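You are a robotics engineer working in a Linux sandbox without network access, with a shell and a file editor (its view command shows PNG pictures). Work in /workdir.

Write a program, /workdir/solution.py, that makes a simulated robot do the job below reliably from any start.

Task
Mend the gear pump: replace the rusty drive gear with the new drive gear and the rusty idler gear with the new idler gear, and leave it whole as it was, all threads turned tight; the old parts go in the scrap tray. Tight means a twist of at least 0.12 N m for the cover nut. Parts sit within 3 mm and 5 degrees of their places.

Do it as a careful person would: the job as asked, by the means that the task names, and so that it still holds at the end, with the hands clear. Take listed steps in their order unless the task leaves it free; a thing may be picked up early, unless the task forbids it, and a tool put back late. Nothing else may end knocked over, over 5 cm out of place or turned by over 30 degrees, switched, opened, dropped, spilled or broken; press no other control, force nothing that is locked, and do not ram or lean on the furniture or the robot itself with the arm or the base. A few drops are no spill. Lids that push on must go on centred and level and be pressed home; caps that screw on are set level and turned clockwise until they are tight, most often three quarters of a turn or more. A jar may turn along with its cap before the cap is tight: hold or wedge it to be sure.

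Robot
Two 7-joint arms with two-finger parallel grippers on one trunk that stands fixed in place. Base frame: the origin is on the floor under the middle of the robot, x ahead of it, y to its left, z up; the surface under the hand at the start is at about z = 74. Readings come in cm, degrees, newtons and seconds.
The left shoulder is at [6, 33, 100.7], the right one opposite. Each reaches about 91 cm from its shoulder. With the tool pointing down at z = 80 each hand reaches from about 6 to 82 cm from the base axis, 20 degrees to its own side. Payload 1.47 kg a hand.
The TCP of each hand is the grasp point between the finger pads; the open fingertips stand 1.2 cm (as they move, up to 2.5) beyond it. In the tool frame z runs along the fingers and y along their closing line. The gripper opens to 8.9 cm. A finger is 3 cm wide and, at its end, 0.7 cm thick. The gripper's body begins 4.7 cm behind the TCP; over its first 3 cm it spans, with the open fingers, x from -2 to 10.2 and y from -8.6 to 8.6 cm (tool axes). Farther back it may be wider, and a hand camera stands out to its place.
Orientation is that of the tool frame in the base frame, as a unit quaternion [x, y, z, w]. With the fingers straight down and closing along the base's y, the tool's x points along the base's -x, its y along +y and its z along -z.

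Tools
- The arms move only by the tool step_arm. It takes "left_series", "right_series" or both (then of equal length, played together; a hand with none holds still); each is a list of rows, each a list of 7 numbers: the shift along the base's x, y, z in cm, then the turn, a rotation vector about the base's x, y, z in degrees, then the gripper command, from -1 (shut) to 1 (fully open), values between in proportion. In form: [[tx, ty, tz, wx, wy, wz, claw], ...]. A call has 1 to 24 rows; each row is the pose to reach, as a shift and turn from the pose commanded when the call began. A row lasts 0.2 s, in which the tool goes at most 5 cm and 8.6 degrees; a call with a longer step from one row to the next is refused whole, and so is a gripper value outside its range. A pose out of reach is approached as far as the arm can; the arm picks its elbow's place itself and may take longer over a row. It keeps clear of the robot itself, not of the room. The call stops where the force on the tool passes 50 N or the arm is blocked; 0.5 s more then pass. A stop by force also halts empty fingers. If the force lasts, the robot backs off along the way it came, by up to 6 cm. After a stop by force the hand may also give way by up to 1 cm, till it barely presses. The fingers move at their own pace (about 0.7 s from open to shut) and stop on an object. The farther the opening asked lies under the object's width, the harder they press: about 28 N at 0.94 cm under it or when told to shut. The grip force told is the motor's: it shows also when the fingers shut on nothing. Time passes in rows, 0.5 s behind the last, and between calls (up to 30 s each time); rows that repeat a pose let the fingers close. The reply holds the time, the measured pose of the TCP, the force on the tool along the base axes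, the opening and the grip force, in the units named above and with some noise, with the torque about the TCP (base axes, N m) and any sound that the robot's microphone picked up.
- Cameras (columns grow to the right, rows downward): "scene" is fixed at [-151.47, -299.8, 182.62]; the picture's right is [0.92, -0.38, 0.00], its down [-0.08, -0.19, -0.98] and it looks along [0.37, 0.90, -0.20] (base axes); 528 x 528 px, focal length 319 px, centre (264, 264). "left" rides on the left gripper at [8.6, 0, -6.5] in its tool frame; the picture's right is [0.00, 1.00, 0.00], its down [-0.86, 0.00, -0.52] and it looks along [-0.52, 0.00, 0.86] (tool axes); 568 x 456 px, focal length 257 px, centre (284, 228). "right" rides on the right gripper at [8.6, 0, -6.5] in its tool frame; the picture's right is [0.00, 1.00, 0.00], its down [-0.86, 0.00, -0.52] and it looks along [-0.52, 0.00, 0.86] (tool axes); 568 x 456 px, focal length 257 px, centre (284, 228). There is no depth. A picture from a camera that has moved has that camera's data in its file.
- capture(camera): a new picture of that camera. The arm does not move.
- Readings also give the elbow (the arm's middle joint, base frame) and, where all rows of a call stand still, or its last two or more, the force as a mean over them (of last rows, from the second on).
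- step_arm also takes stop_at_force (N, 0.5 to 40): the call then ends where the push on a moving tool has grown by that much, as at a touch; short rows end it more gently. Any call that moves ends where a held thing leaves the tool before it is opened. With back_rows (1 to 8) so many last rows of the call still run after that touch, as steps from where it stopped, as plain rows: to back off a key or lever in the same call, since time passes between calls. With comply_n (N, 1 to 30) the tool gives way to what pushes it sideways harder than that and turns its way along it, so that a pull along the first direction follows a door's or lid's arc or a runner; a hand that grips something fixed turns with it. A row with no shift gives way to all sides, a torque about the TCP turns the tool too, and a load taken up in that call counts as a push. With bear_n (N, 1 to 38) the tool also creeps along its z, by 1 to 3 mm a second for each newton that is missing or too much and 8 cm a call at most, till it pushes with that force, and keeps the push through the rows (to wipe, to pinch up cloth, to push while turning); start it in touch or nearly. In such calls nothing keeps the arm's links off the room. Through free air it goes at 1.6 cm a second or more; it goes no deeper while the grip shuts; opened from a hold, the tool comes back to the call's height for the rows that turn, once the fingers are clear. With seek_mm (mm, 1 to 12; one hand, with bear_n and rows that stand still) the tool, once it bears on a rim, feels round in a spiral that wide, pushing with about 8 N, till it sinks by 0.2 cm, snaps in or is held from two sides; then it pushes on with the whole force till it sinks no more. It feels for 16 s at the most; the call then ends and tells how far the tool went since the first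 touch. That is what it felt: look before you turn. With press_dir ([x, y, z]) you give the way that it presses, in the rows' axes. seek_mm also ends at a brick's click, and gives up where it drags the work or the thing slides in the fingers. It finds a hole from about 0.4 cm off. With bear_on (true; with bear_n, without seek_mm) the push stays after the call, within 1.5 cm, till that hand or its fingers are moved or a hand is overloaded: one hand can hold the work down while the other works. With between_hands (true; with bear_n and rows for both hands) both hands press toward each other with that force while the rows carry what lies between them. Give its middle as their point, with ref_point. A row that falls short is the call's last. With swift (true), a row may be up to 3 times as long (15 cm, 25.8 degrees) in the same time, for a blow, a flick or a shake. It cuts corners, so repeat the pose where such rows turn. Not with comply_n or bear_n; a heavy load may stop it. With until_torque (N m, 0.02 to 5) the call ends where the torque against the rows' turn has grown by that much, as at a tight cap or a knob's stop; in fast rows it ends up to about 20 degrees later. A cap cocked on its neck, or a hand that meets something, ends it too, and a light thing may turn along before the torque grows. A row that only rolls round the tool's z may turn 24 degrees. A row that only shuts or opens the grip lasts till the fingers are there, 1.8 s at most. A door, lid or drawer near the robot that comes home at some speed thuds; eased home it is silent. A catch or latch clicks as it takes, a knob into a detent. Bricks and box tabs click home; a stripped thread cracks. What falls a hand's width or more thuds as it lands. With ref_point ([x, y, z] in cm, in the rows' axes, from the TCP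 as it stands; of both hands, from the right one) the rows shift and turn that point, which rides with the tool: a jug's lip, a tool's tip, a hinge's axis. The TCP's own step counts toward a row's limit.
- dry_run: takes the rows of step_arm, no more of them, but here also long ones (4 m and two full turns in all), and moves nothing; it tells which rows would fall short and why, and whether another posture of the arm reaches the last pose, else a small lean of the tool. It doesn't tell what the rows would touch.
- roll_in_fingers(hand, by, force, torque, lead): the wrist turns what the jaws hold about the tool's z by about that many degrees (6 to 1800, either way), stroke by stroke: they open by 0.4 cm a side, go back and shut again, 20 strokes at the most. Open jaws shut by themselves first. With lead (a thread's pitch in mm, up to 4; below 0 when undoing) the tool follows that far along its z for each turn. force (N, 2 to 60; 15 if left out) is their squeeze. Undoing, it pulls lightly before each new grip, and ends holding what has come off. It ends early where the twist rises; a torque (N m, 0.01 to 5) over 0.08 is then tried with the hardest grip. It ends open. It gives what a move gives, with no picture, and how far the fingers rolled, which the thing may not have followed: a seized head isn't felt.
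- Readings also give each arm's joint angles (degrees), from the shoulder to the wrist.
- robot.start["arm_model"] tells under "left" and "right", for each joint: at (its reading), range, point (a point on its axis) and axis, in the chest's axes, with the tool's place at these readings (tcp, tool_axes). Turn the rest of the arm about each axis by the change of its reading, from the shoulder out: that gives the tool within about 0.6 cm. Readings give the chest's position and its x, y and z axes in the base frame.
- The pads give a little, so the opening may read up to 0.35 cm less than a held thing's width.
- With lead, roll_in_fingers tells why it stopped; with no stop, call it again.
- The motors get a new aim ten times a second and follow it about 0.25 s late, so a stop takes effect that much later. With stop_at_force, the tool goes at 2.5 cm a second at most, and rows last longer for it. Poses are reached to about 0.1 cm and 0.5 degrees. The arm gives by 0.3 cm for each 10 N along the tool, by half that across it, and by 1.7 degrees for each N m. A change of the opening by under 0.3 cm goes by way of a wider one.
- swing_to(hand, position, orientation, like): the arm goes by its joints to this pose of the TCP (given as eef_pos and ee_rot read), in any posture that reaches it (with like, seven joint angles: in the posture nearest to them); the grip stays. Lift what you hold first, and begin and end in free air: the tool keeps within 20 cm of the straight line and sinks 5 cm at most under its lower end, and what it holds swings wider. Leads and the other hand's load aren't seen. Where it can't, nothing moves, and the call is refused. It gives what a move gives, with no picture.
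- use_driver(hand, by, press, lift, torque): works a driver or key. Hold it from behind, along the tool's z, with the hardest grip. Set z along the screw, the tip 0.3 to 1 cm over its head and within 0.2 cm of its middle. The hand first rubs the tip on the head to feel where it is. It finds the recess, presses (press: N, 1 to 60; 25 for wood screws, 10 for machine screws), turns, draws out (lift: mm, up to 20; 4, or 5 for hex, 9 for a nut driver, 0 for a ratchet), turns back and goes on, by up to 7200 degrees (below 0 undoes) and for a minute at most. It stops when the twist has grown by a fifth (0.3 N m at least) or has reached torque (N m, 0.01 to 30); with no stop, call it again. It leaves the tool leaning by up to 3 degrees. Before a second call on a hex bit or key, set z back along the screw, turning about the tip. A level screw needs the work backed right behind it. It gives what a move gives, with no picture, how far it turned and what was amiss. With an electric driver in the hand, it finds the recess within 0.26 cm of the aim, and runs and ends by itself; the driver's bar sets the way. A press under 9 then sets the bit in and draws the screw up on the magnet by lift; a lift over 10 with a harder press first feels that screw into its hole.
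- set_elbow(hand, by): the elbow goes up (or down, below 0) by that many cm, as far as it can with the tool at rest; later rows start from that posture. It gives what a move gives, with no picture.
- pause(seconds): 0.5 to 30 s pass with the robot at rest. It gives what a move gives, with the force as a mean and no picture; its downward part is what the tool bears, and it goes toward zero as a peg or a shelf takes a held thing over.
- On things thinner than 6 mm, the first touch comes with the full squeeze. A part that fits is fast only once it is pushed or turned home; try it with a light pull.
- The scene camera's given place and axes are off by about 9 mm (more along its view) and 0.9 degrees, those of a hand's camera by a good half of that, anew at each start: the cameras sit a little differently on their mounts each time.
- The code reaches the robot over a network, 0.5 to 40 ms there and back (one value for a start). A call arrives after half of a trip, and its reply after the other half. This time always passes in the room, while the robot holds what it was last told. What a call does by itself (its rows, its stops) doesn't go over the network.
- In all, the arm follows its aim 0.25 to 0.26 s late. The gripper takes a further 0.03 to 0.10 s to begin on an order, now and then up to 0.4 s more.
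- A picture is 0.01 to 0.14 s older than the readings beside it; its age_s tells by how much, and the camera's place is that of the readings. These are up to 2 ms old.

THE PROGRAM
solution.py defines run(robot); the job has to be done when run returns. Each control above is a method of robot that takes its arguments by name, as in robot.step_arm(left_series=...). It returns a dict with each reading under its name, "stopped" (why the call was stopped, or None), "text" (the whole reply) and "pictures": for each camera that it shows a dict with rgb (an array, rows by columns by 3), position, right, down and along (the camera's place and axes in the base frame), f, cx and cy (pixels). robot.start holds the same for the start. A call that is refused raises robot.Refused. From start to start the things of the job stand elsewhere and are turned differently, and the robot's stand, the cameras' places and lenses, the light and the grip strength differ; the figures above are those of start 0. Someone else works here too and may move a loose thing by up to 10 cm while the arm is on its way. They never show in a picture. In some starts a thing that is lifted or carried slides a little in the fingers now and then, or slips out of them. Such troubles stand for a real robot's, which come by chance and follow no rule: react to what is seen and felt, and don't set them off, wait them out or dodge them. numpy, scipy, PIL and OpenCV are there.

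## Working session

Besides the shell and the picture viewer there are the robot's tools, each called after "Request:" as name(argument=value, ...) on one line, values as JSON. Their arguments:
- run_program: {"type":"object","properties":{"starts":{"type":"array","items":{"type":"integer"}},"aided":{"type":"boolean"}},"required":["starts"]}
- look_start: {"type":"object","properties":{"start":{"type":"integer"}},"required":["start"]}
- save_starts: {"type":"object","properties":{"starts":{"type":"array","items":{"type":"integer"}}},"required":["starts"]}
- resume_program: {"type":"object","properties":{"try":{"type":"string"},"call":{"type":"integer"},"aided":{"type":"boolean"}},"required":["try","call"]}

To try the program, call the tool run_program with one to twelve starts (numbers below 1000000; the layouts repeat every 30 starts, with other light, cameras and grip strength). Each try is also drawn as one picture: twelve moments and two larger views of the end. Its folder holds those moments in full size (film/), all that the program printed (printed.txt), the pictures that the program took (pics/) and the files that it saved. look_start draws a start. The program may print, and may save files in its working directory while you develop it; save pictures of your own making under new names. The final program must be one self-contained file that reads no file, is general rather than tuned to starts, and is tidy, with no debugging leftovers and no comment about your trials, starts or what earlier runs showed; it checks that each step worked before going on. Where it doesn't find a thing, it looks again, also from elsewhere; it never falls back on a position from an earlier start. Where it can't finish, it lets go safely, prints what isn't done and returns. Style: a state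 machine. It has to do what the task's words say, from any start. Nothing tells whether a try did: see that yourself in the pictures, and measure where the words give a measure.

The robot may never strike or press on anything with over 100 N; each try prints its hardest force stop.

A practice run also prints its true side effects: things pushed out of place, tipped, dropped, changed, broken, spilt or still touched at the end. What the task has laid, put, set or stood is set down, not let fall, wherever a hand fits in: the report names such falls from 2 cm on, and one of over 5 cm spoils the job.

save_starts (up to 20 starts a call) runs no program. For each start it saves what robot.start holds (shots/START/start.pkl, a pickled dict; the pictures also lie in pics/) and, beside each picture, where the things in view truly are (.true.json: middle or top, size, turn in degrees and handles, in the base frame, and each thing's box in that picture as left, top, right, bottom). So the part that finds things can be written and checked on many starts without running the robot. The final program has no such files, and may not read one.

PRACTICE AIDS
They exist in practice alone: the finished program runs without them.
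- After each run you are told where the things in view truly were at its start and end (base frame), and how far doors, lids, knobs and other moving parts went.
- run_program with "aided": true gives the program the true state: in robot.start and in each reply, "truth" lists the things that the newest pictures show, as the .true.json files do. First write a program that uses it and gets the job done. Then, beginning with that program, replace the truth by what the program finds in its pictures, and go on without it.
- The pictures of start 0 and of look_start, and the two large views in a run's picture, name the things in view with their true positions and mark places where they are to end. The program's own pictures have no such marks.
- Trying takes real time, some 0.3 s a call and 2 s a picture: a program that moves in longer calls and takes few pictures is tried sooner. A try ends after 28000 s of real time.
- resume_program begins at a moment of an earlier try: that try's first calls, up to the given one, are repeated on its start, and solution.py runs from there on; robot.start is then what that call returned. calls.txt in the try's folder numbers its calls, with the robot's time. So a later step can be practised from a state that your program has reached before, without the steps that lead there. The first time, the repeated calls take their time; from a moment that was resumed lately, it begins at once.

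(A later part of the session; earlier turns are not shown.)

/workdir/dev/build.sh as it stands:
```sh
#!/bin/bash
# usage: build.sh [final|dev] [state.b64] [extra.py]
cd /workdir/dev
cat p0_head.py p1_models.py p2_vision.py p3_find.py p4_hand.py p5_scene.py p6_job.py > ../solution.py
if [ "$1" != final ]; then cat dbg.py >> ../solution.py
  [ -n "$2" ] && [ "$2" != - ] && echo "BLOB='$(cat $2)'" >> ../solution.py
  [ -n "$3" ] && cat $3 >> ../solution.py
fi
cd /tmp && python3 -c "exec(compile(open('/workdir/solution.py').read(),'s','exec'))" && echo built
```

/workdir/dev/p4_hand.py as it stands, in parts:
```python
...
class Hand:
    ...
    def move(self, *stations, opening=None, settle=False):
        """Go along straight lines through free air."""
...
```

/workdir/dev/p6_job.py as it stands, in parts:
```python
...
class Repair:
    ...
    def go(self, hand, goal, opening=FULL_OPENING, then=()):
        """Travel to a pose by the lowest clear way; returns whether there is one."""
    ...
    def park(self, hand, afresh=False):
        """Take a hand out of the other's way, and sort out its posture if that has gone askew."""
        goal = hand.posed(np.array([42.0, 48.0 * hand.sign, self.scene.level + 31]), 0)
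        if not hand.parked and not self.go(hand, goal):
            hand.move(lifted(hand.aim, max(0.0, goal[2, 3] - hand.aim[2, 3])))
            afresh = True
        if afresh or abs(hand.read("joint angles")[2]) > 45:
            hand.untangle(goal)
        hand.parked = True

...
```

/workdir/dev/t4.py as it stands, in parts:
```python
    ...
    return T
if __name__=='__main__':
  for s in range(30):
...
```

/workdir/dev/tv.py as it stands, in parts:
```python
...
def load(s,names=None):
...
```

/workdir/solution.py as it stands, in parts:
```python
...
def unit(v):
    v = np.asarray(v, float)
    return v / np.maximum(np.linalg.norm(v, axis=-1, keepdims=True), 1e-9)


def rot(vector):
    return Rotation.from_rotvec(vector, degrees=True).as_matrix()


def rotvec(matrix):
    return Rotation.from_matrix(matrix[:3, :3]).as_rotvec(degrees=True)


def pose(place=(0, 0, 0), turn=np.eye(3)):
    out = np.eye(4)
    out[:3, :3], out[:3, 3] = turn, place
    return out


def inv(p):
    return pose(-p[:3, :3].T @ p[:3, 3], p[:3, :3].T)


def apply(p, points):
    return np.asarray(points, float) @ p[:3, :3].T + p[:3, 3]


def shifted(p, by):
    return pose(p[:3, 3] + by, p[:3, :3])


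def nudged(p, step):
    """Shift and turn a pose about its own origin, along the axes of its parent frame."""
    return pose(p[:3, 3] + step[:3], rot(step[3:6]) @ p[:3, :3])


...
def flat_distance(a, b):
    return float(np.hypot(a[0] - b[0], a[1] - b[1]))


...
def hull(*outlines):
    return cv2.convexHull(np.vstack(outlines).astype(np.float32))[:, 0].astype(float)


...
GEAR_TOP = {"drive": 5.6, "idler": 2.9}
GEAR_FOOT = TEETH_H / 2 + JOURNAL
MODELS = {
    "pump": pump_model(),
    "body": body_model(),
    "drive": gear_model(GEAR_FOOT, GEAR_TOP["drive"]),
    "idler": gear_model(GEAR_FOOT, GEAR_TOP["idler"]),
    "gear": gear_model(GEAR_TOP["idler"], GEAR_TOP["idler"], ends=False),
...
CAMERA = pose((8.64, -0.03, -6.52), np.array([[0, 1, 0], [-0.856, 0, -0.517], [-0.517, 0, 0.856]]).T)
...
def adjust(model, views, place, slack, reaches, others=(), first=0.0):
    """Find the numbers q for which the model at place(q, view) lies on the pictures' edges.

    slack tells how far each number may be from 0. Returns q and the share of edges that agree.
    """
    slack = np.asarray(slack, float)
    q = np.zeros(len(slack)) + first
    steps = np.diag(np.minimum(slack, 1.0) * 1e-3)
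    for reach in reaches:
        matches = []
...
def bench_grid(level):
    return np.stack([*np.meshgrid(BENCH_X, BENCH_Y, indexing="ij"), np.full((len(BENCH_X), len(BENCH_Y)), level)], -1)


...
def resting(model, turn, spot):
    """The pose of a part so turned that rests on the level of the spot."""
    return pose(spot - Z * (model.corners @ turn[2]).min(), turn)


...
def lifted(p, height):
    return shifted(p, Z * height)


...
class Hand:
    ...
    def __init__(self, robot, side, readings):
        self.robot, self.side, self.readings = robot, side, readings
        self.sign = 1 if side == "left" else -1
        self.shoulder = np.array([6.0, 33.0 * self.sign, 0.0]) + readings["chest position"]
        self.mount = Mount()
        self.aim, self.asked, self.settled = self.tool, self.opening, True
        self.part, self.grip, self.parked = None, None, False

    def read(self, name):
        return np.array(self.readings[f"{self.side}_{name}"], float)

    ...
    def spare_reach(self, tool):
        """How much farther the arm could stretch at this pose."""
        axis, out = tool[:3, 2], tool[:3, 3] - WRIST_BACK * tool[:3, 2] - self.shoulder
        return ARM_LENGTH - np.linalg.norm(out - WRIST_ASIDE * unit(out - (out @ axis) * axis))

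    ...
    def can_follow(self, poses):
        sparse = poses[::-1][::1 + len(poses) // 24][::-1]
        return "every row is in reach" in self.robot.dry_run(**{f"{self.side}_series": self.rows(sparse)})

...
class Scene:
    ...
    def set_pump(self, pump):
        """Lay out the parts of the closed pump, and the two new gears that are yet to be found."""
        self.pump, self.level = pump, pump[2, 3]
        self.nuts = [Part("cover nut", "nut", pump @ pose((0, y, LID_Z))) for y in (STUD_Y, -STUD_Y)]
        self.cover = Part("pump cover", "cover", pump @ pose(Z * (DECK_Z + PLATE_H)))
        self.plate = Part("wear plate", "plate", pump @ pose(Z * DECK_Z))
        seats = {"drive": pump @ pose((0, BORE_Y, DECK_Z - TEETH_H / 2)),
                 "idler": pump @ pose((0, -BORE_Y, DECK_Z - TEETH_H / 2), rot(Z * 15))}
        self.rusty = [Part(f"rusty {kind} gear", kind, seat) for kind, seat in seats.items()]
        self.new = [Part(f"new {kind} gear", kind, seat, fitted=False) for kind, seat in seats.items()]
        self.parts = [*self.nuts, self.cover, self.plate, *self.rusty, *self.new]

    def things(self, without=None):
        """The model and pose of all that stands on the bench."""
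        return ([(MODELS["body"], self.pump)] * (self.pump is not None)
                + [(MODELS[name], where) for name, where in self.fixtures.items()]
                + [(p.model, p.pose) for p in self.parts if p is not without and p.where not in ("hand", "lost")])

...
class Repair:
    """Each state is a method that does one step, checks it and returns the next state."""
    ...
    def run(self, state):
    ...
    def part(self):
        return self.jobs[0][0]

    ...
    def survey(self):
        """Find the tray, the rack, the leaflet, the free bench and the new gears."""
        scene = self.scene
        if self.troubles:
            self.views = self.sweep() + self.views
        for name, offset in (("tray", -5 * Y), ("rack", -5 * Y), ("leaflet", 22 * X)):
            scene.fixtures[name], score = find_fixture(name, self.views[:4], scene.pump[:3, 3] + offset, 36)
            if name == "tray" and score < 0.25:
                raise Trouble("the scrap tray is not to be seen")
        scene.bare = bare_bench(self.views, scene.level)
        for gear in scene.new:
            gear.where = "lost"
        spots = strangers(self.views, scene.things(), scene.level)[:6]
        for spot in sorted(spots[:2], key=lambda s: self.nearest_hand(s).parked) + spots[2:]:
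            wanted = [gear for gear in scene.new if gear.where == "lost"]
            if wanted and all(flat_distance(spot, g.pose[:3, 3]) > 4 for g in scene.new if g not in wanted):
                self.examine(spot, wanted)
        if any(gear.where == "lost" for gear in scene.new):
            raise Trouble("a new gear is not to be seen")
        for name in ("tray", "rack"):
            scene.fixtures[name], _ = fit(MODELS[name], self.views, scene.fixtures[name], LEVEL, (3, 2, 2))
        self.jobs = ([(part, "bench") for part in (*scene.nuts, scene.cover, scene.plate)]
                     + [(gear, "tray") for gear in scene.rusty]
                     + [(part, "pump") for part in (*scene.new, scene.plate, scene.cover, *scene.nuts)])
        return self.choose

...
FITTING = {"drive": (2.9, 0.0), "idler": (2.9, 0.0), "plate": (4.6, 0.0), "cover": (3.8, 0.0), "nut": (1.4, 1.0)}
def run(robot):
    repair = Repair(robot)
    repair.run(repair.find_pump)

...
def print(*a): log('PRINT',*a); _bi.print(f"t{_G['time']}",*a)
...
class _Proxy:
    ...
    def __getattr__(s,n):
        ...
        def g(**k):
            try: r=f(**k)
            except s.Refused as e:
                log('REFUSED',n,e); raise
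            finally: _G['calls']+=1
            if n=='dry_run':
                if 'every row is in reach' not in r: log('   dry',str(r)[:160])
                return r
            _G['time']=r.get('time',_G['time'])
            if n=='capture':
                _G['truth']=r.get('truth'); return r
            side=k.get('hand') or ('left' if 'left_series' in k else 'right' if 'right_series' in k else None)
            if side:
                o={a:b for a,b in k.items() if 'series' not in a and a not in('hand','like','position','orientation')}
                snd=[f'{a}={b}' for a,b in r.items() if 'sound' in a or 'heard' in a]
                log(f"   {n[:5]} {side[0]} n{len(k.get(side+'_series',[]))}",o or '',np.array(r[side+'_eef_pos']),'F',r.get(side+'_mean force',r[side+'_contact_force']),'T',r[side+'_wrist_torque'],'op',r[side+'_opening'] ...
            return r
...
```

```bash
cd /workdir/dev && cat > fake.py <<'E'
"""Kinematic stand-in to smoke-test the planner offline (vision replaced by given poses)."""
import sys,pickle,os,time
os.makedirs('/tmp/fk',exist_ok=True); os.chdir('/tmp/fk')
src=open('/workdir/solution.py').read(); exec(compile(src,'/workdir/solution.py','exec'))
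LAY=pickle.load(open('/workdir/dev/layouts.pkl','rb'))
class Fake:
    class Refused(Exception): pass
    def __init__(s,n):
        s.start=pickle.load(open(f'/workdir/shots/{n}/start.pkl','rb')); s.t=0
        s.P={h:pose(s.start[h+'_eef_pos'],Rotation.from_quat(s.start[h+'_ee_rot']).as_matrix()) for h in('left','right')}
        s.op={'left':8.9,'right':8.9}; s.turned=0
    def reply(s,stopped=None,fz=0):
        r={'stopped':stopped,'time':round(s.t,1),'chest position':s.start['chest position']}
        for h,P in s.P.items():
            r.update({h+'_eef_pos':P[:3,3].tolist(),h+'_ee_rot':Rotation.from_matrix(P[:3,:3]).as_quat().tolist(),h+'_opening':s.op[h],h+'_contact_force':[0,0,fz],h+'_wrist_torque':[0,0,0],h+'_gripper_force':0,h+'_joint angles':[0]*7})
        return r
    def pause(s,seconds): s.t+=seconds; return s.reply()
    def capture(s,camera): r=s.reply(); pic=dict(s.start['pictures'][camera]); C=s.P[camera]@CAMERA; pic.update(position=C[:3,3],right=C[:3,0],down=C[:3,1],along=C[:3,2]); r['pictures']={camera:pic}; return r
    def swing_to(s,hand,position,orientation,like): s.t+=3.5; s.P[hand]=pose(position,Rotation.from_quat(orientation).as_matrix()); return s.reply()
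    def dry_run(s,**k):
        (n,rows),=k.items(); h=n[:-7]; H=getattr(_G['job'],h)
        return 'every row is in reach' if all(H.spare_reach(nudged(s.P[h],np.array(r[:6])))>0 for r in rows) else 'short'
    def step_arm(s,stop_at_force=None,until_torque=None,**k):
        (n,rows),=k.items(); h=n[:-7]; P0=s.P[h]; j=_G['job']; H=getattr(j,h); assert len(rows)<=24; fz=0
        for r in rows:
            Q=nudged(P0,np.array(r[:6])); d=rotvec(Q@inv(s.P[h])); a=np.linalg.norm(d); s.t+=0.2
            roll=a>1 and abs(unit(d)@Q[:3,2])>0.9995
            if np.linalg.norm((Q-s.P[h])[:3,3])>5 or a>(24 if roll else 8.6): raise s.Refused(f'step {a} {(Q-s.P[h])[:3,3]}')
            if stop_at_force and H.part and Q[2,3]<s.P[h][2,3]:
                p=H.part; W=Q@p.pose
                if j.jobs[0][1]=='pump' and flat_distance(W[:3,3],p.seat[:3,3])<1: g=W[2,3]-p.seat[2,3]-FITTING[p.kind][1]
                else: g=apply(W,p.model.corners)[:,2].min()-74-0.4*(j.jobs[0][1]=='tray')
                if g<0: s.P[h]=lifted(Q,-g); s.t+=.5; return s.reply('touch')
            if until_torque and j.part.pose[2,3]-j.part.seat[2,3]<0.02: return s.reply('torque')
            s.P[h]=Q; want=(r[6]+1)/2*8.9
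            if want<0.8:
                w={'nut':1.7,'plate':5.6,'cover':5.6}.get(j.part.kind) or (H.grip.width if H.part else 4.0 if s.op[h]>4 else s.op[h] if s.op[h]<1.5 else 1.4)
                want=w
            if abs(want-s.op[h])>0.1: s.t+=0.3
            s.op[h]=want
        s.t+=.5
        if j.jobs and j.part.kind=='nut' and j.part.where=='stud' and j.part.pose[2,3]-j.part.seat[2,3]<0.85: fz=-4
        return s.reply(None,fz)
def truth(n):
    T=LAY[n]; c=T['pump cover']['centre']; pump=pose([c[0],c[1],74]); t=T['scrap tray']
    l=T.get('leaflet',{'centre':[c[0]+21,c[1],0],'yaw':-90}); Rz=rot(Z*(l['yaw']+90))
    fx={'tray':pose([*t['centre'][:2],74],rot(Z*(t['yaw']+90))),'rack':shifted(pump,[7,-26,0]),'leaflet':pose(np.r_[l['centre'][:2],74]-Rz[:,0]*19.3/2,Rz@rot(Y*-63))}
    G={}
    for k in GEAR_TOP:
        g=T[f'new {k} gear']; off=(GEAR_TOP[k]-GEAR_FOOT)/2
        az=AZ.get(n,g['yaw']+90) if g['tilt']>5 else g['yaw']
        R=rot(Z*az)@rot(Y*g['tilt'])@rot(Z*15); P=pose(np.array(g['centre'])-R[:,2]*off,R)
        G[k]=resting(MODELS[k],R,np.r_[P[:2,3],74])
    if 'leaflet' not in T: fx['leaflet'][0,3]=max(fx['leaflet'][0,3],*[p[0,3]+3 for p in G.values() if abs(p[1,3]-c[1])<24])
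    return pump,fx,G
AZ={}
def one(n,az=None):
    global find_pump,calibrate,find_fixture,strangers,find_gear,bare_bench,fit
    if az is not None: AZ[n]=az
    pump,fx,G=truth(n)
    find_pump=lambda v,l:[(pump,.7)]; calibrate=lambda v,p:(pump,.7); find_fixture=lambda name,*a:(fx[name],.5)
    strangers=lambda *a:[np.r_[p[:2,3],74] for p in G.values()]
    def find_gear(v,spot,*a):
        k=min(G,key=lambda k:flat_distance(G[k][:3,3],spot)); return k,G[k],.6
    def bare_bench(v,l):
        g=bench_grid(74); b=(g[...,0]>pump[0,3]-26)&(g[...,0]<pump[0,3]+25)&(g[...,1]<pump[1,3]+32)
        for m,P in _G['job'].scene.things():
            pts=hull(apply(P,m.corners)[:,:2]); b&=cv2.fillConvexPoly(np.zeros(b.shape,np.uint8),np.rint((pts-(20,-55))*2).astype(np.int32)[:,::-1].copy(),1)==0
        return 0.5*ndimage.distance_transform_edt(np.pad(b,1))[1:-1,1:-1]
    fit=lambda m,v,p,*a,**k:(p,.6)
    Repair.refit=lambda s,view,part,slack,held=False:(part.pose,.6)
    _pk.dump=lambda *a:None
    _G.update(calls=0,time=0,pics=0); t=time.time()
    _bi.print('== layout',n,az); f=Fake(n); run(f); _bi.print('   robot time',round(f.t),'calls',_G['calls'],'pics',_G['pics'],'cpu',round(time.time()-t))
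if __name__=='__main__':
    for a in sys.argv[1:]:
        one(*[int(x) for x in a.split(':')])
E
python3 fake.py 0; grep -v "step_\|LOOK" /tmp/fk/log.txt | head -60
```

```text
== layout 0 None
t23.6 In calibrate: can't multiply sequence by non-int of type 'numpy.bool'
t61.3 In calibrate: can't multiply sequence by non-int of type 'numpy.bool'
t99.0 In calibrate: can't multiply sequence by non-int of type 'numpy.bool'
t137.1 In calibrate: can't multiply sequence by non-int of type 'numpy.bool'
t174.8 In calibrate: can't multiply sequence by non-int of type 'numpy.bool'
t212.5 In calibrate: can't multiply sequence by non-int of type 'numpy.bool'
t250.6 In calibrate: can't multiply sequence by non-int of type 'numpy.bool'
t288.3 In calibrate: can't multiply sequence by non-int of type 'numpy.bool'
t326.0 In calibrate: can't multiply sequence by non-int of type 'numpy.bool'
t326.0 Not done: 
   robot time 326 calls 344 pics 66 cpu 2
[  0 t   0.0 r   0] STATE find_pump 
[  3 t   7.8 r   0]    swing l n0  [ 42.  48. 105.] F [0, 0, 0] T [0, 0, 0] op 8.9 0 j [0, 0, 0, 0, 0, 0, 0] 
[  7 t  16.1 r   0]    swing r n0  [ 42. -48. 105.] F [0, 0, 0] T [0, 0, 0] op 8.9 0 j [0, 0, 0, 0, 0, 0, 0] 
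[  8 t  16.6 r   0] STATE calibrate 
[ 16 t  23.6 r   0] Traceback (most recent call last):
  File "/workdir/solution.py", line 1578, in g
    try: return f(s)
                ~^^^
  File "/workdir/solution.py", line 1212, in calibrate
    views = self.peer(hand, middle + Z * 7, 12, 4) + [wide]
            ~~~~~~~~~^^^^^^^^^^^^^^^^^^^^^^^^^^^^^
  File "/workdir/solution.py", line 1134, in peer
    self.approach([(cost + hand.strain(t) - a / 5, hand, t, t, None) for cost, t, a in zip(costs, tools, apart)])
    ~~~~~~~~~~~~~^^^^^^^^^^^^^^^^^^^^^^^^^^^^^^^^^^^^^^^^^^^^^^^^^^^^^^^^^^^^^^^^^^^^^^^^^^^^^^^^^^^^^^^^^^^^^^^^
  File "/workdir/solution.py", line 1101, in approach
    if self.go(hand, hover, opening, then=[final]):
       ~~~~~~~^^^^^^^^^^^^^^^^^^^^^^^^^^^^^^^^^^^^
  File "/workdir/solution.py", line 1075, in go
    routes = [[]] * near
             ~~~~~^~~~~~
TypeError: can't multiply sequence by non-int of type 'numpy.bool'

[ 16 t  23.6 r   0] PRINT In calibrate: can't multiply sequence by non-int of type 'numpy.bool'
[ 16 t  23.6 r   0] STATE recover 
[ 17 t  24.3 r   0] STATE find_pump 
[ 18 t  27.8 r   0]    swing l n0  [ 42.  48. 105.] F [0, 0, 0] T [0, 0, 0] op 8.9 0 j [0, 0, 0, 0, 0, 0, 0] 
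[ 22 t  36.3 r   0]    swing r n0  [ 42. -48. 105.] F [0, 0, 0] T [0, 0, 0] op 8.9 0 j [0, 0, 0, 0, 0, 0, 0] 
[ 49 t  57.3 r   0] STATE calibrate 
[ 57 t  61.3 r   0] Traceback (most recent call last):
  File "/workdir/solution.py", line 1578, in g
    try: return f(s)
                ~^^^
  File "/workdir/solution.py", line 1212, in calibrate
    views = self.peer(hand, middle + Z * 7, 12, 4) + [wide]
            ~~~~~~~~~^^^^^^^^^^^^^^^^^^^^^^^^^^^^^
  File "/workdir/solution.py", line 1134, in peer
    self.approach([(cost + hand.strain(t) - a / 5, hand, t, t, None) for cost, t, a in zip(costs, tools, apart)])
    ~~~~~~~~~~~~~^^^^^^^^^^^^^^^^^^^^^^^^^^^^^^^^^^^^^^^^^^^^^^^^^^^^^^^^^^^^^^^^^^^^^^^^^^^^^^^^^^^^^^^^^^^^^^^^
  File "/workdir/solution.py", line 1101, in approach
    if self.go(hand, hover, opening, then=[final]):
       ~~~~~~~^^^^^^^^^^^^^^^^^^^^^^^^^^^^^^^^^^^^
  File "/workdir/solution.py", line 1075, in go
    routes = [[]] * near
             ~~~~~^~~~~~
TypeError: can't multiply sequence by non-int of type 'numpy.bool'

[ 57 t  61.3 r   0] PRINT In calibrate: can't multiply sequence by non-int of type 'numpy.bool'
[ 57 t  61.3 r   0] STATE recover 
[ 58 t  62.0 r   0] STATE find_pump 
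[ 59 t  65.5 r   0]    swing l n0  [ 42.  48. 105.] F [0, 0, 0] T [0, 0, 0] op 8.9 0 j [0, 0, 0, 0, 0, 0, 0] 
[ 63 t  74.0 r   0]    swing r n0  [ 42. -48. 105.] F [0, 0, 0] T [0, 0, 0] op 8.9 0 j [0, 0, 0, 0, 0, 0, 0] 
[ 90 t  95.2 r   1] STATE calibrate 
[ 98 t  99.0 r   1] Traceback (most recent call last):
  File "/workdir/solution.py", line 1578, in g
    try: return f(s)
                ~^^^
  File "/workdir/solution.py", line 1212, in calibrate
    views = self.peer(hand, middle + Z * 7, 12, 4) + [wide]
            ~~~~~~~~~^^^^^^^^^^^^^^^^^^^^^^^^^^^^^
  File "/workdir/solution.py", line 1134, in peer
```

```bash
cd /workdir/dev && python3 - <<'E'
s=open('p6_job.py').read()
s=s.replace("routes = [[]] * near","routes = [[]] if near else []")
s=s.replace('''        if not hand.parked and not self.go(hand, goal):
            hand.move(lifted(hand.aim, max(0.0, goal[2, 3] - hand.aim[2, 3])))
            afresh = True
''','''        high = hand.aim[2, 3] > goal[2, 3]
        if not hand.parked and not (afresh and high) and not self.go(hand, goal):
            hand.move(lifted(hand.aim, max(0.0, goal[2, 3] - hand.aim[2, 3])))
            afresh = True
''')
open('p6_job.py','w').write(s)
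E
./build.sh dev; python3 fake.py 0 | head -20; grep -v "step_\|LOOK" /tmp/fk/log.txt | head -50 | cut -c1-200
```

```text
built
== layout 0 None
t586.8 The pump is mended.
   robot time 587 calls 416 pics 44 cpu 7
[  0 t   0.0 r   0] STATE find_pump 
[  1 t   3.5 r   0]    swing l n0  [ 42.  48. 105.] F [0, 0, 0] T [0, 0, 0] op 8.9 0 j [0, 0, 0, 0, 0, 0, 0] 
[  3 t   7.5 r   0]    swing r n0  [ 42. -48. 105.] F [0, 0, 0] T [0, 0, 0] op 8.9 0 j [0, 0, 0, 0, 0, 0, 0] 
[  4 t   8.0 r   0] STATE calibrate 
[ 46 t  41.3 r   0] STATE survey 
[ 70 t  56.3 r   1] STATE unscrew cover nut
[ 98 t 128.5 r   1] STATE set_aside cover nut
[106 t 136.2 r   1] STATE unscrew cover nut
[134 t 211.1 r   1] STATE set_aside cover nut
[142 t 218.8 r   1] STATE pick_up pump cover
[151 t 230.1 r   1] STATE set_aside pump cover
[159 t 238.0 r   2] STATE pick_up wear plate
[168 t 250.3 r   2] STATE set_aside wear plate
[176 t 257.8 r   3] STATE pick_up rusty drive gear
[185 t 269.3 r   4] STATE scrap rusty drive gear
[195 t 278.5 r   4] STATE pick_up rusty idler gear
[204 t 290.6 r   5] STATE scrap rusty idler gear
[214 t 300.2 r   5] STATE pick_up new drive gear
[225 t 312.6 r   6] STATE mount new drive gear
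[237 t 323.2 r   6] STATE pick_up new idler gear
[248 t 333.0 r   6] STATE mount new idler gear
[260 t 343.4 r   6] STATE pick_up wear plate
[271 t 353.6 r   6] STATE mount wear plate
[283 t 365.0 r   6] STATE pick_up pump cover
[294 t 376.0 r   6] STATE mount pump cover
[306 t 387.4 r   6] STATE pick_up cover nut
[317 t 397.4 r   6] STATE mount cover nut
[326 t 404.8 r   6] STATE tighten cover nut
[360 t 485.0 r   7] STATE pick_up cover nut
[371 t 495.2 r   7] STATE mount cover nut
[380 t 502.4 r   7] STATE tighten cover nut
[414 t 582.6 r   7] STATE finish 
[416 t 586.8 r   7] PRINT The pump is mended.
```

Request:
run_program(starts=[0], aided=true)

```text
start 0: the program ran to its end; ended at 1063 s after 1191 calls; force stops 0; side effects: none; picture: runs/011_start0/film.png
truly, at the start (base frame, cm): new drive gear middle [67.2, -10.0, 78.7], turned 68.0 degrees; new idler gear middle [64.3, 8.7, 77.4], turned -139.0 degrees; wear plate middle [51.0, 3.5, 80.9], turned -90.0 degrees; pump cover middle [51.0, 3.5, 82.4], turned -90.0 degrees; cover nut middle [51.0, 9.3, 83.7], turned -90.0 degrees; cover nut middle [51.0, -2.3, 83.7], turned -90.0 degrees; rusty drive gear middle [51.0, 5.3, 80.3], turned -90.0 degrees; scrap top [40.0, -22.5, 74.4], turned -90.0 degrees; scrap tray middle [40.0, -22.5, 75.7], turned -90.0 degrees
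truly, at the end (base frame, cm): cover nut middle [38.2, 3.3, 74.7], turned -31.0 degrees; cover nut middle [38.3, 11.3, 74.7], turned -31.0 degrees; scrap top [40.0, -22.5, 74.4], turned -90.0 degrees; scrap tray middle [40.0, -22.5, 75.7], turned -90.0 degrees
t108.5 In unscrew: row 2 steps farther than a row can; nothing moved
t126.3 In unscrew: row 2 steps farther than a row can; nothing moved
t143.7 In unscrew: row 2 steps farther than a row can; nothing moved
t162.1 In unscrew: row 2 steps farther than a row can; nothing moved
t180.6 In unscrew: row 2 steps farther than a row can; nothing moved
t198.9 In unscrew: row 2 steps farther than a row can; nothing moved
t216.8 In unscrew: row 2 steps farther than a row can; nothing moved
t234.8 In unscrew: row 2 steps farther than a row can; nothing moved
t280.2 In unscrew: row 2 steps farther than a row can; nothing moved
t297.5 In unscrew: row 2 steps farther than a row can; nothing moved
t318.0 In unscrew: row 2 steps farther than a row can; nothing moved
t336.4 In unscrew: row 2 steps farther than a row can; nothing moved
t354.9 In unscrew: row 2 steps farther than a row can; nothing moved
t372.8 In unscrew: row 2 steps farther than a row can; nothing moved
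t390.9 In unscrew: row 2 steps farther than a row can; nothing moved
t433.3 In pick_up: the pump cover slipped out of the fingers
t513.2 In hunt: the pump cover is not to be seen
t585.4 In hunt: the pump cover is not to be seen
t661.5 In hunt: no hand has a clear way there
t764.4 In hunt: the pump cover is not to be seen
t817.6 In hunt: the pump cover is not to be seen
t903.4 In hunt: no hand has a clear way there
t992.2 In hunt: the pump cover is not to be seen
t1063.3 In hunt: the pump cover is not to be seen
t1063.3 Not done: pump cover to the bench; wear plate to the bench; rusty drive gear to the tray; rusty idler gear to the tray; new drive gear to the pump; new idler gear to the pump; wear plate to the pump; pump cover to the pump; cover nut to the pump; cover nut to the pump
```

```bash
cd /workdir/runs/011_start0; grep -n "" log.txt | sed -n 1,125p | cut -c1-260
```

```text
1:[  0 t   0.0 r   0] STATE find_pump 
2:[  0 t   0.0 r   1]   FIND_PUMP [([50.8, 3.6], np.float64(0.75)), ([22.5, 36.5], np.float64(0.13))] 1.2s
3:[  0 t   0.0 r   3]   FIND_PUMP [([50.1, 2.5], np.float64(0.73)), ([22.2, 7.4], np.float64(0.18)), ([61.2, -53.1], np.float64(0.22)), ([56.6, -54.3], np.float64(0.22))] 2.0s
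4:[  1 t   6.7 r  10]    swing l n0  [ 41.96  48.05 105.01] F [-0.9, -0.3, -0.1] T [0.02, 0.01, 0.03] op 8.89 0.1 j [-22, -17, 0, 121, 0, 76, 0] 
5:[  3 t  11.1 r  15]    swing r n0  [ 41.99 -47.96 104.99] F [-0.3, 0.1, 0.6] T [-0.01, 0.02, 0.01] op 8.86 0.0 j [-22, -17, 0, 121, 0, 76, 0] 
6:[  4 t  12.2 r  17] STATE calibrate 
7:[  6 t  16.3 r  22]    step_ r n18  [ 44.86 -12.36 102.25] F [1.3, 0.6, 0.1] T [-0.02, 0.01, 0.0] op 8.86 0.1 j [23, -7, 5, 116, 0, 72, -140] 
8:[  8 t  17.3 r  25]   LOOK 1 right
9:[ 10 t  19.5 r  27]    step_ r n7  [50.95  3.46 93.19] F [0.3, 0.3, 0.7] T [0.02, -0.02, -0.01] op 8.86 0.0 j [32, 23, 9, 93, -4, 65, -73] 
10:[ 12 t  20.5 r  30]   LOOK 2 right
11:[ 14 t  22.4 r  32]    step_ r n7  [50.87  3.49 93.06] F [-0.1, -0.6, 0.3] T [0.01, 0.0, -0.02] op 8.86 0.0 j [44, 22, -6, 94, 3, 64, 43] 
12:[ 16 t  23.5 r  35]   LOOK 3 right
13:[ 18 t  25.4 r  37]    step_ r n7  [46.21 -0.16 91.48] F [-0.3, -0.1, 0.7] T [0.0, -0.02, -0.03] op 8.86 0.1 j [51, -1, -11, 140, 0, 10, 105] 
14:[ 20 t  26.4 r  39]   LOOK 4 right
15:[ 22 t  29.0 r  42]    step_ r n10  [46.17 -0.29 91.35] F [0.4, 0.0, -0.2] T [0.02, -0.01, 0.01] op 8.86 0.1 j [50, -1, -11, 140, 0, 10, -105] 
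16:[ 24 t  30.0 r  45]   LOOK 5 right
17:[ 24 t  30.0 r  46]   CALIBRATE [50.98  3.4  74.05] [ 0.  -0.  -0.2] score 0.71 mount [0.54 0.49 0.93] [ 0.1  0.3 -0.3] 1.2s
18:[ 26 t  36.3 r  51]    step_ r n22  [ 42.04 -48.09 105.09] F [-0.7, -0.4, 0.3] T [0.01, -0.07, -0.01] op 8.86 0.0 j [0, -18, -19, 121, -6, 77, 6] 
19:[ 28 t  40.2 r  56]    step_ l n17  [ 44.86  19.26 102.05] F [-0.2, 0.5, 0.2] T [0.02, 0.01, -0.02] op 8.89 0.1 j [20, -13, 0, 122, 0, 71, -140] 
20:[ 30 t  41.2 r  58]   LOOK 6 left
21:[ 32 t  43.2 r  61]    step_ l n7  [51.13  3.47 93.11] F [0.5, 0.5, -0.4] T [0.0, 0.02, -0.01] op 8.89 0.0 j [26, 15, 8, 104, -2, 61, -74] 
22:[ 34 t  44.2 r  63]   LOOK 7 left
23:[ 36 t  46.2 r  65]    step_ l n7  [51.    3.44 93.14] F [-0.2, -0.1, -0.1] T [0.0, -0.02, -0.04] op 8.89 0.0 j [36, 15, -3, 104, 1, 61, 44] 
24:[ 38 t  47.2 r  67]   LOOK 8 left
25:[ 40 t  49.0 r  69]    step_ l n6  [45.88  6.87 91.57] F [-0.1, 0.4, 0.6] T [0.01, -0.03, 0.04] op 8.89 0.1 j [36, -8, -3, 148, -2, 10, 77] 
26:[ 42 t  50.0 r  72]   LOOK 9 left
27:[ 44 t  52.3 r  74]    step_ l n9  [45.93  6.68 91.45] F [0.6, -0.2, -0.1] T [0.05, 0.0, 0.0] op 8.89 0.0 j [63, -9, -32, 148, -18, 10, -91] 
28:[ 46 t  53.4 r  77]   LOOK 10 left
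29:[ 46 t  53.4 r  78]   CALIBRATE [50.97  3.47 74.1 ] [ 0.  -0.  -0.1] score 0.72 mount [-0.08  0.11 -0.12] [-0.1 -0.  -0.2] 1.4s
30:[ 46 t  53.4 r  78] STATE survey 
31:[ 46 t  53.4 r  83]   FIND_FIXTURE tray [ 39.7  -22.42  74.09] [ 0.  0. -0.] 0.62 4.7s
32:[ 46 t  53.4 r  87]   FIND_FIXTURE rack [ 57.84 -22.49  74.1 ] [-0.  -0.  -0.2] 0.67 3.4s
33:[ 46 t  53.4 r  90]   FIND_FIXTURE leaflet [72.26  2.21 74.1 ] [  0.1 -63.    0.2] 0.56 3.3s
34:[ 46 t  53.4 r  90]   STRANGERS [[65.5, 9.0], [66.5, -10.0], [26.5, -42.0], [26.0, 8.5], [26.0, 36.5], [30.5, -49.5]] 0.2s
35:[ 48 t  68.5 r 104]    step_ l n8  [65.44  8.89 89.02] F [-1.8, -0.7, -0.5] T [-0.02, -0.01, -0.04] op 8.89 0.0 j [48, 44, -39, 75, 28, 70, -89] 
36:[ 50 t  69.5 r 106]   LOOK 11 left
37:[ 52 t  71.5 r 108]    step_ l n7  [65.53  9.02 89.03] F [0.3, -0.6, 0.5] T [0.0, 0.04, -0.01] op 8.89 0.1 j [57, 52, -57, 74, 43, 76, 23] 
38:[ 54 t  72.5 r 110]   LOOK 12 left
39:[ 56 t  75.3 r 112]    step_ l n7  [60.41 10.9  87.52] F [-0.1, -0.1, 0.5] T [-0.01, 0.03, -0.03] op 8.89 0.1 j [86, 36, -66, 120, 72, 28, 25] 
40:[ 58 t  76.3 r 114]   LOOK 13 left
41:[ 58 t  76.3 r 117]   FIND_GEAR idler [64.26  8.72 77.97] axis [-0.  0.  1.] 0.49 TRUE [64.3, 8.7, 77.4] y-139.0 t0 2.8s
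42:[ 60 t  81.8 r 122]    step_ l n7  [64.23 -8.4  88.45] F [-0.9, -0.3, 0.4] T [0.02, 0.0, 0.0] op 8.89 0.2 j [69, 57, -57, 71, 53, 62, 51] 
43:[ 62 t  82.8 r 124]   LOOK 14 left
44:[ 64 t  85.2 r 127]    step_ l n9  [64.19 -8.3  88.74] F [-0.2, -0.6, -0.6] T [0.03, -0.04, -0.05] op 8.89 0.0 j [61, 50, -41, 73, 37, 55, -64] 
45:[ 66 t  86.2 r 129]   LOOK 15 left
46:[ 68 t  89.1 r 132]    step_ l n8  [62.07 -6.92 87.6 ] F [-0.4, 0.1, -0.5] T [-0.03, -0.01, 0.02] op 8.89 0.1 j [61, 35, -28, 100, 36, 21, -130] 
47:[ 70 t  90.1 r 134]   LOOK 16 left
48:[ 70 t  90.1 r 138]   FIND_GEAR drive [ 67.15 -10.09  77.98] axis [-0. -0.  1.] 0.52 TRUE [67.2, -10.0, 78.7] y68.0 t0 3.4s
49:[ 70 t  90.1 r 138] STATE unscrew cover nut
50:[ 71 t  94.6 r 141]    step_ l n1  [61.97 -6.93 91.1 ] F [0.2, 1.2, -1.1] T [-0.02, 0.0, 0.01] op 8.89 0.1 j [64, 32, -32, 99, 34, 26, -128] 
51:[ 73 t  96.9 r 144]    step_ l n5  [50.98  9.11 91.04] F [-0.4, 0.0, -0.3] T [0.02, -0.02, -0.01] op 8.89 0.1 j [74, 16, -49, 113, 14, 57, -102] 
52:[ 75 t  97.9 r 146]   LOOK 17 left
53:[ 75 t  97.9 r 146]   REFIT cover nut  score 0.60 change [ 0.01 -0.01 -0.08] [ 0.   0.  -0.6] mid [50.99  9.26 83.67] y-0.7 t0.0 TRUE [51.0, 9.3, 83.7] y-90.0 t0 | [51.0, -2.3, 83.7] y-90.0 t0
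54:[ 76 t  99.6 r 147]    step_ l n2  [50.99  9.11 91.06] F [-0.09, 0.18, 0.18] T [-0.01, 0.01, -0.03] op 2.96 0.0 j [74, 16, -49, 113, 14, 57, -102] 
55:[ 77 t 100.3 r 148]    step_ l n1  [50.97  9.33 90.45] F [-1.1, -0.2, -0.4] T [0.02, -0.02, 0.0] op 2.96 0.0 j [73, 16, -49, 114, 14, 56, -103] 
56:[ 78 t 102.4 r 150]    step_ l n8 {'stop_at_force': 6} [50.96  9.46 86.61] F [-0.2, -0.1, 0.0] T [0.02, 0.0, -0.03] op 2.96 0.0 j [70, 20, -46, 116, 18, 51, -106] 
57:[ 79 t 103.1 r 151]    step_ l n1  [51.05  9.22 86.02] F [0.5, 1.1, 0.1] T [-0.01, 0.0, -0.01] op 2.96 0.1 j [72, 21, -47, 116, 20, 51, -107] 
58:[ 80 t 103.8 r 152]    step_ l n1  [51.02  9.25 85.94] F [-0.5, 0.5, 0.3] T [-0.04, 0.01, -0.01] op 2.96 0.0 j [72, 21, -47, 116, 20, 50, -107] 
59:[ 81 t 105.2 r 157]    step_ l n2  [50.99  9.29 85.91] F [-0.91, 0.5, 0.05] T [-0.08, 0.02, 0.05] op 1.74 28.0 j [72, 21, -47, 116, 20, 51, -107] 
60:[ 82 t 108.5 r 168]    step_ l n14  [50.98  9.31 85.99] F [3.42, 3.36, -4.72] T [0.01, 0.0, -0.03] op 1.66 27.9 j [95, 54, -83, 113, 58, 72, 112] 
61:[ 82 t 108.5 r 168] REFUSED step_arm row 2 steps farther than a row can; nothing moved
62:[ 83 t 108.5 r 168] Traceback (most recent call last):
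63:  File "solution.py", line 1579, in g
64:    try: return f(s)
65:                ~^^^
66:  File "solution.py", line 1444, in unscrew
67:    self.regrip(hand, nut, grip, -TWIST_LIMIT)
68:    ~~~~~~~~~~~^^^^^^^^^^^^^^^^^^^^^^^^^^^^^^^
69:  File "solution.py", line 1426, in regrip
70:    hand.send(poses + poses[-1:], [grip.clear] * len(poses) + [squeeze])
71:    ~~~~~~~~~^^^^^^^^^^^^^^^^^^^^^^^^^^^^^^^^^^^^^^^^^^^^^^^^^^^^^^^^^^^
72:  File "solution.py", line 844, in send
73:    reply = self.robot.step_arm(**{f"{self.side}_series": self.rows(poses, openings)}, **options)
74:  File "solution.py", line 1511, in g
75:    try: r=f(**k)
76:           ~^^^^^
79:           ~~~~~~~~~~~~^^
82:Refused: row 2 steps farther than a row can; nothing moved
83:
84:[ 83 t 108.5 r 168] PRINT In unscrew: row 2 steps farther than a row can; nothing moved
85:[ 83 t 108.5 r 168] STATE recover cover nut
86:[ 84 t 110.4 r 171]    step_ l n2  [50.98  9.3  85.99] F [-0.11, 0.28, -0.08] T [0.01, 0.0, 0.01] op 3.03 0.1 j [95, 54, -83, 113, 58, 72, 113] 
87:[ 85 t 111.3 r 172]    step_ l n1  [50.9   9.29 90.32] F [0.8, 0.6, 0.3] T [0.02, 0.01, -0.02] op 3.03 0.1 j [97, 51, -88, 110, 53, 76, 114] 
88:[ 85 t 111.3 r 172] STATE unscrew cover nut
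89:[ 86 t 112.0 r 174]    step_ l n1  [50.9   9.3  90.32] F [-0.02, 0.31, -0.13] T [0.02, 0.03, 0.02] op 3.03 0.1 j [97, 51, -88, 110, 53, 76, 114] 
90:[ 88 t 115.0 r 177]    step_ l n12  [50.97  9.22 91.79] F [0.1, 0.1, 0.2] T [0.0, -0.02, 0.03] op 8.86 0.0 j [75, 15, -51, 113, 14, 58, -100] 
91:[ 90 t 116.0 r 179]   LOOK 18 left
92:[ 90 t 116.0 r 179]   REFIT cover nut  score 0.62 change [-0.   -0.   -0.17] [ 0.  -0.  -1.2] mid [50.98  9.27 83.68] y-119.0 t0.0 TRUE [51.0, 9.3, 83.8] y152.0 t0 | [51.0, -2.3, 83.7] y-90.0 t0
93:[ 91 t 117.4 r 181]    step_ l n2  [50.99  9.21 91.78] F [0.2, 0.01, -0.07] T [-0.02, -0.02, -0.01] op 2.96 0.1 j [75, 15, -51, 113, 14, 58, -100] 
94:[ 92 t 118.2 r 182]    step_ l n1  [50.95  9.28 90.26] F [0.3, -0.2, -0.8] T [-0.01, -0.01, 0.0] op 2.96 0.1 j [74, 17, -50, 114, 15, 56, -102] 
95:[ 93 t 120.3 r 184]    step_ l n8 {'stop_at_force': 6} [50.93  9.26 86.19] F [0.4, -0.3, 0.6] T [0.0, -0.03, 0.01] op 2.96 0.1 j [73, 22, -48, 116, 20, 52, -106] 
96:[ 94 t 121.0 r 185]    step_ l n1  [50.96  9.34 86.09] F [-0.2, 0.4, -0.1] T [0.0, -0.05, -0.02] op 2.96 0.1 j [73, 21, -49, 117, 20, 50, -105] 
97:[ 95 t 121.7 r 186]    step_ l n1  [50.93  9.23 85.87] F [-0.6, -0.7, 0.0] T [0.04, -0.01, 0.04] op 2.96 0.1 j [72, 22, -48, 116, 21, 51, -106] 
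98:[ 96 t 123.0 r 188]    step_ l n2  [50.95  9.21 85.89] F [0.7, -0.74, 0.15] T [0.03, -0.05, -0.02] op 1.72 28.5 j [72, 22, -48, 116, 21, 51, -106] 
99:[ 97 t 126.3 r 198]    step_ l n14  [50.93  9.4  86.01] F [1.57, 3.29, -3.19] T [-0.04, 0.01, 0.02] op 1.66 28.2 j [95, 55, -84, 113, 58, 72, 112] 
100:[ 97 t 126.3 r 199] REFUSED step_arm row 2 steps farther than a row can; nothing moved
101:[ 98 t 126.3 r 199] Traceback (most recent call last):
102:  File "solution.py", line 1579, in g
103:    try: return f(s)
104:                ~^^^
105:  File "solution.py", line 1444, in unscrew
106:    self.regrip(hand, nut, grip, -TWIST_LIMIT)
107:    ~~~~~~~~~~~^^^^^^^^^^^^^^^^^^^^^^^^^^^^^^^
108:  File "solution.py", line 1426, in regrip
109:    hand.send(poses + poses[-1:], [grip.clear] * len(poses) + [squeeze])
110:    ~~~~~~~~~^^^^^^^^^^^^^^^^^^^^^^^^^^^^^^^^^^^^^^^^^^^^^^^^^^^^^^^^^^^
111:  File "solution.py", line 844, in send
112:    reply = self.robot.step_arm(**{f"{self.side}_series": self.rows(poses, openings)}, **options)
113:  File "solution.py", line 1511, in g
114:    try: r=f(**k)
115:           ~^^^^^
118:           ~~~~~~~~~~~~^^
121:Refused: row 2 steps farther than a row can; nothing moved
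122:
123:[ 98 t 126.3 r 199] PRINT In unscrew: row 2 steps farther than a row can; nothing moved
124:[ 98 t 126.3 r 199] STATE recover cover nut
125:[ 99 t 127.9 r 202]    step_ l n2  [50.93  9.4  86.02] F [-0.1, 0.0, 0.17] T [-0.01, 0.02, -0.02] op 3.05 0.0 j [95, 55, -84, 113, 58, 72, 112] 
```

View /workdir/runs/011_start0/film.png

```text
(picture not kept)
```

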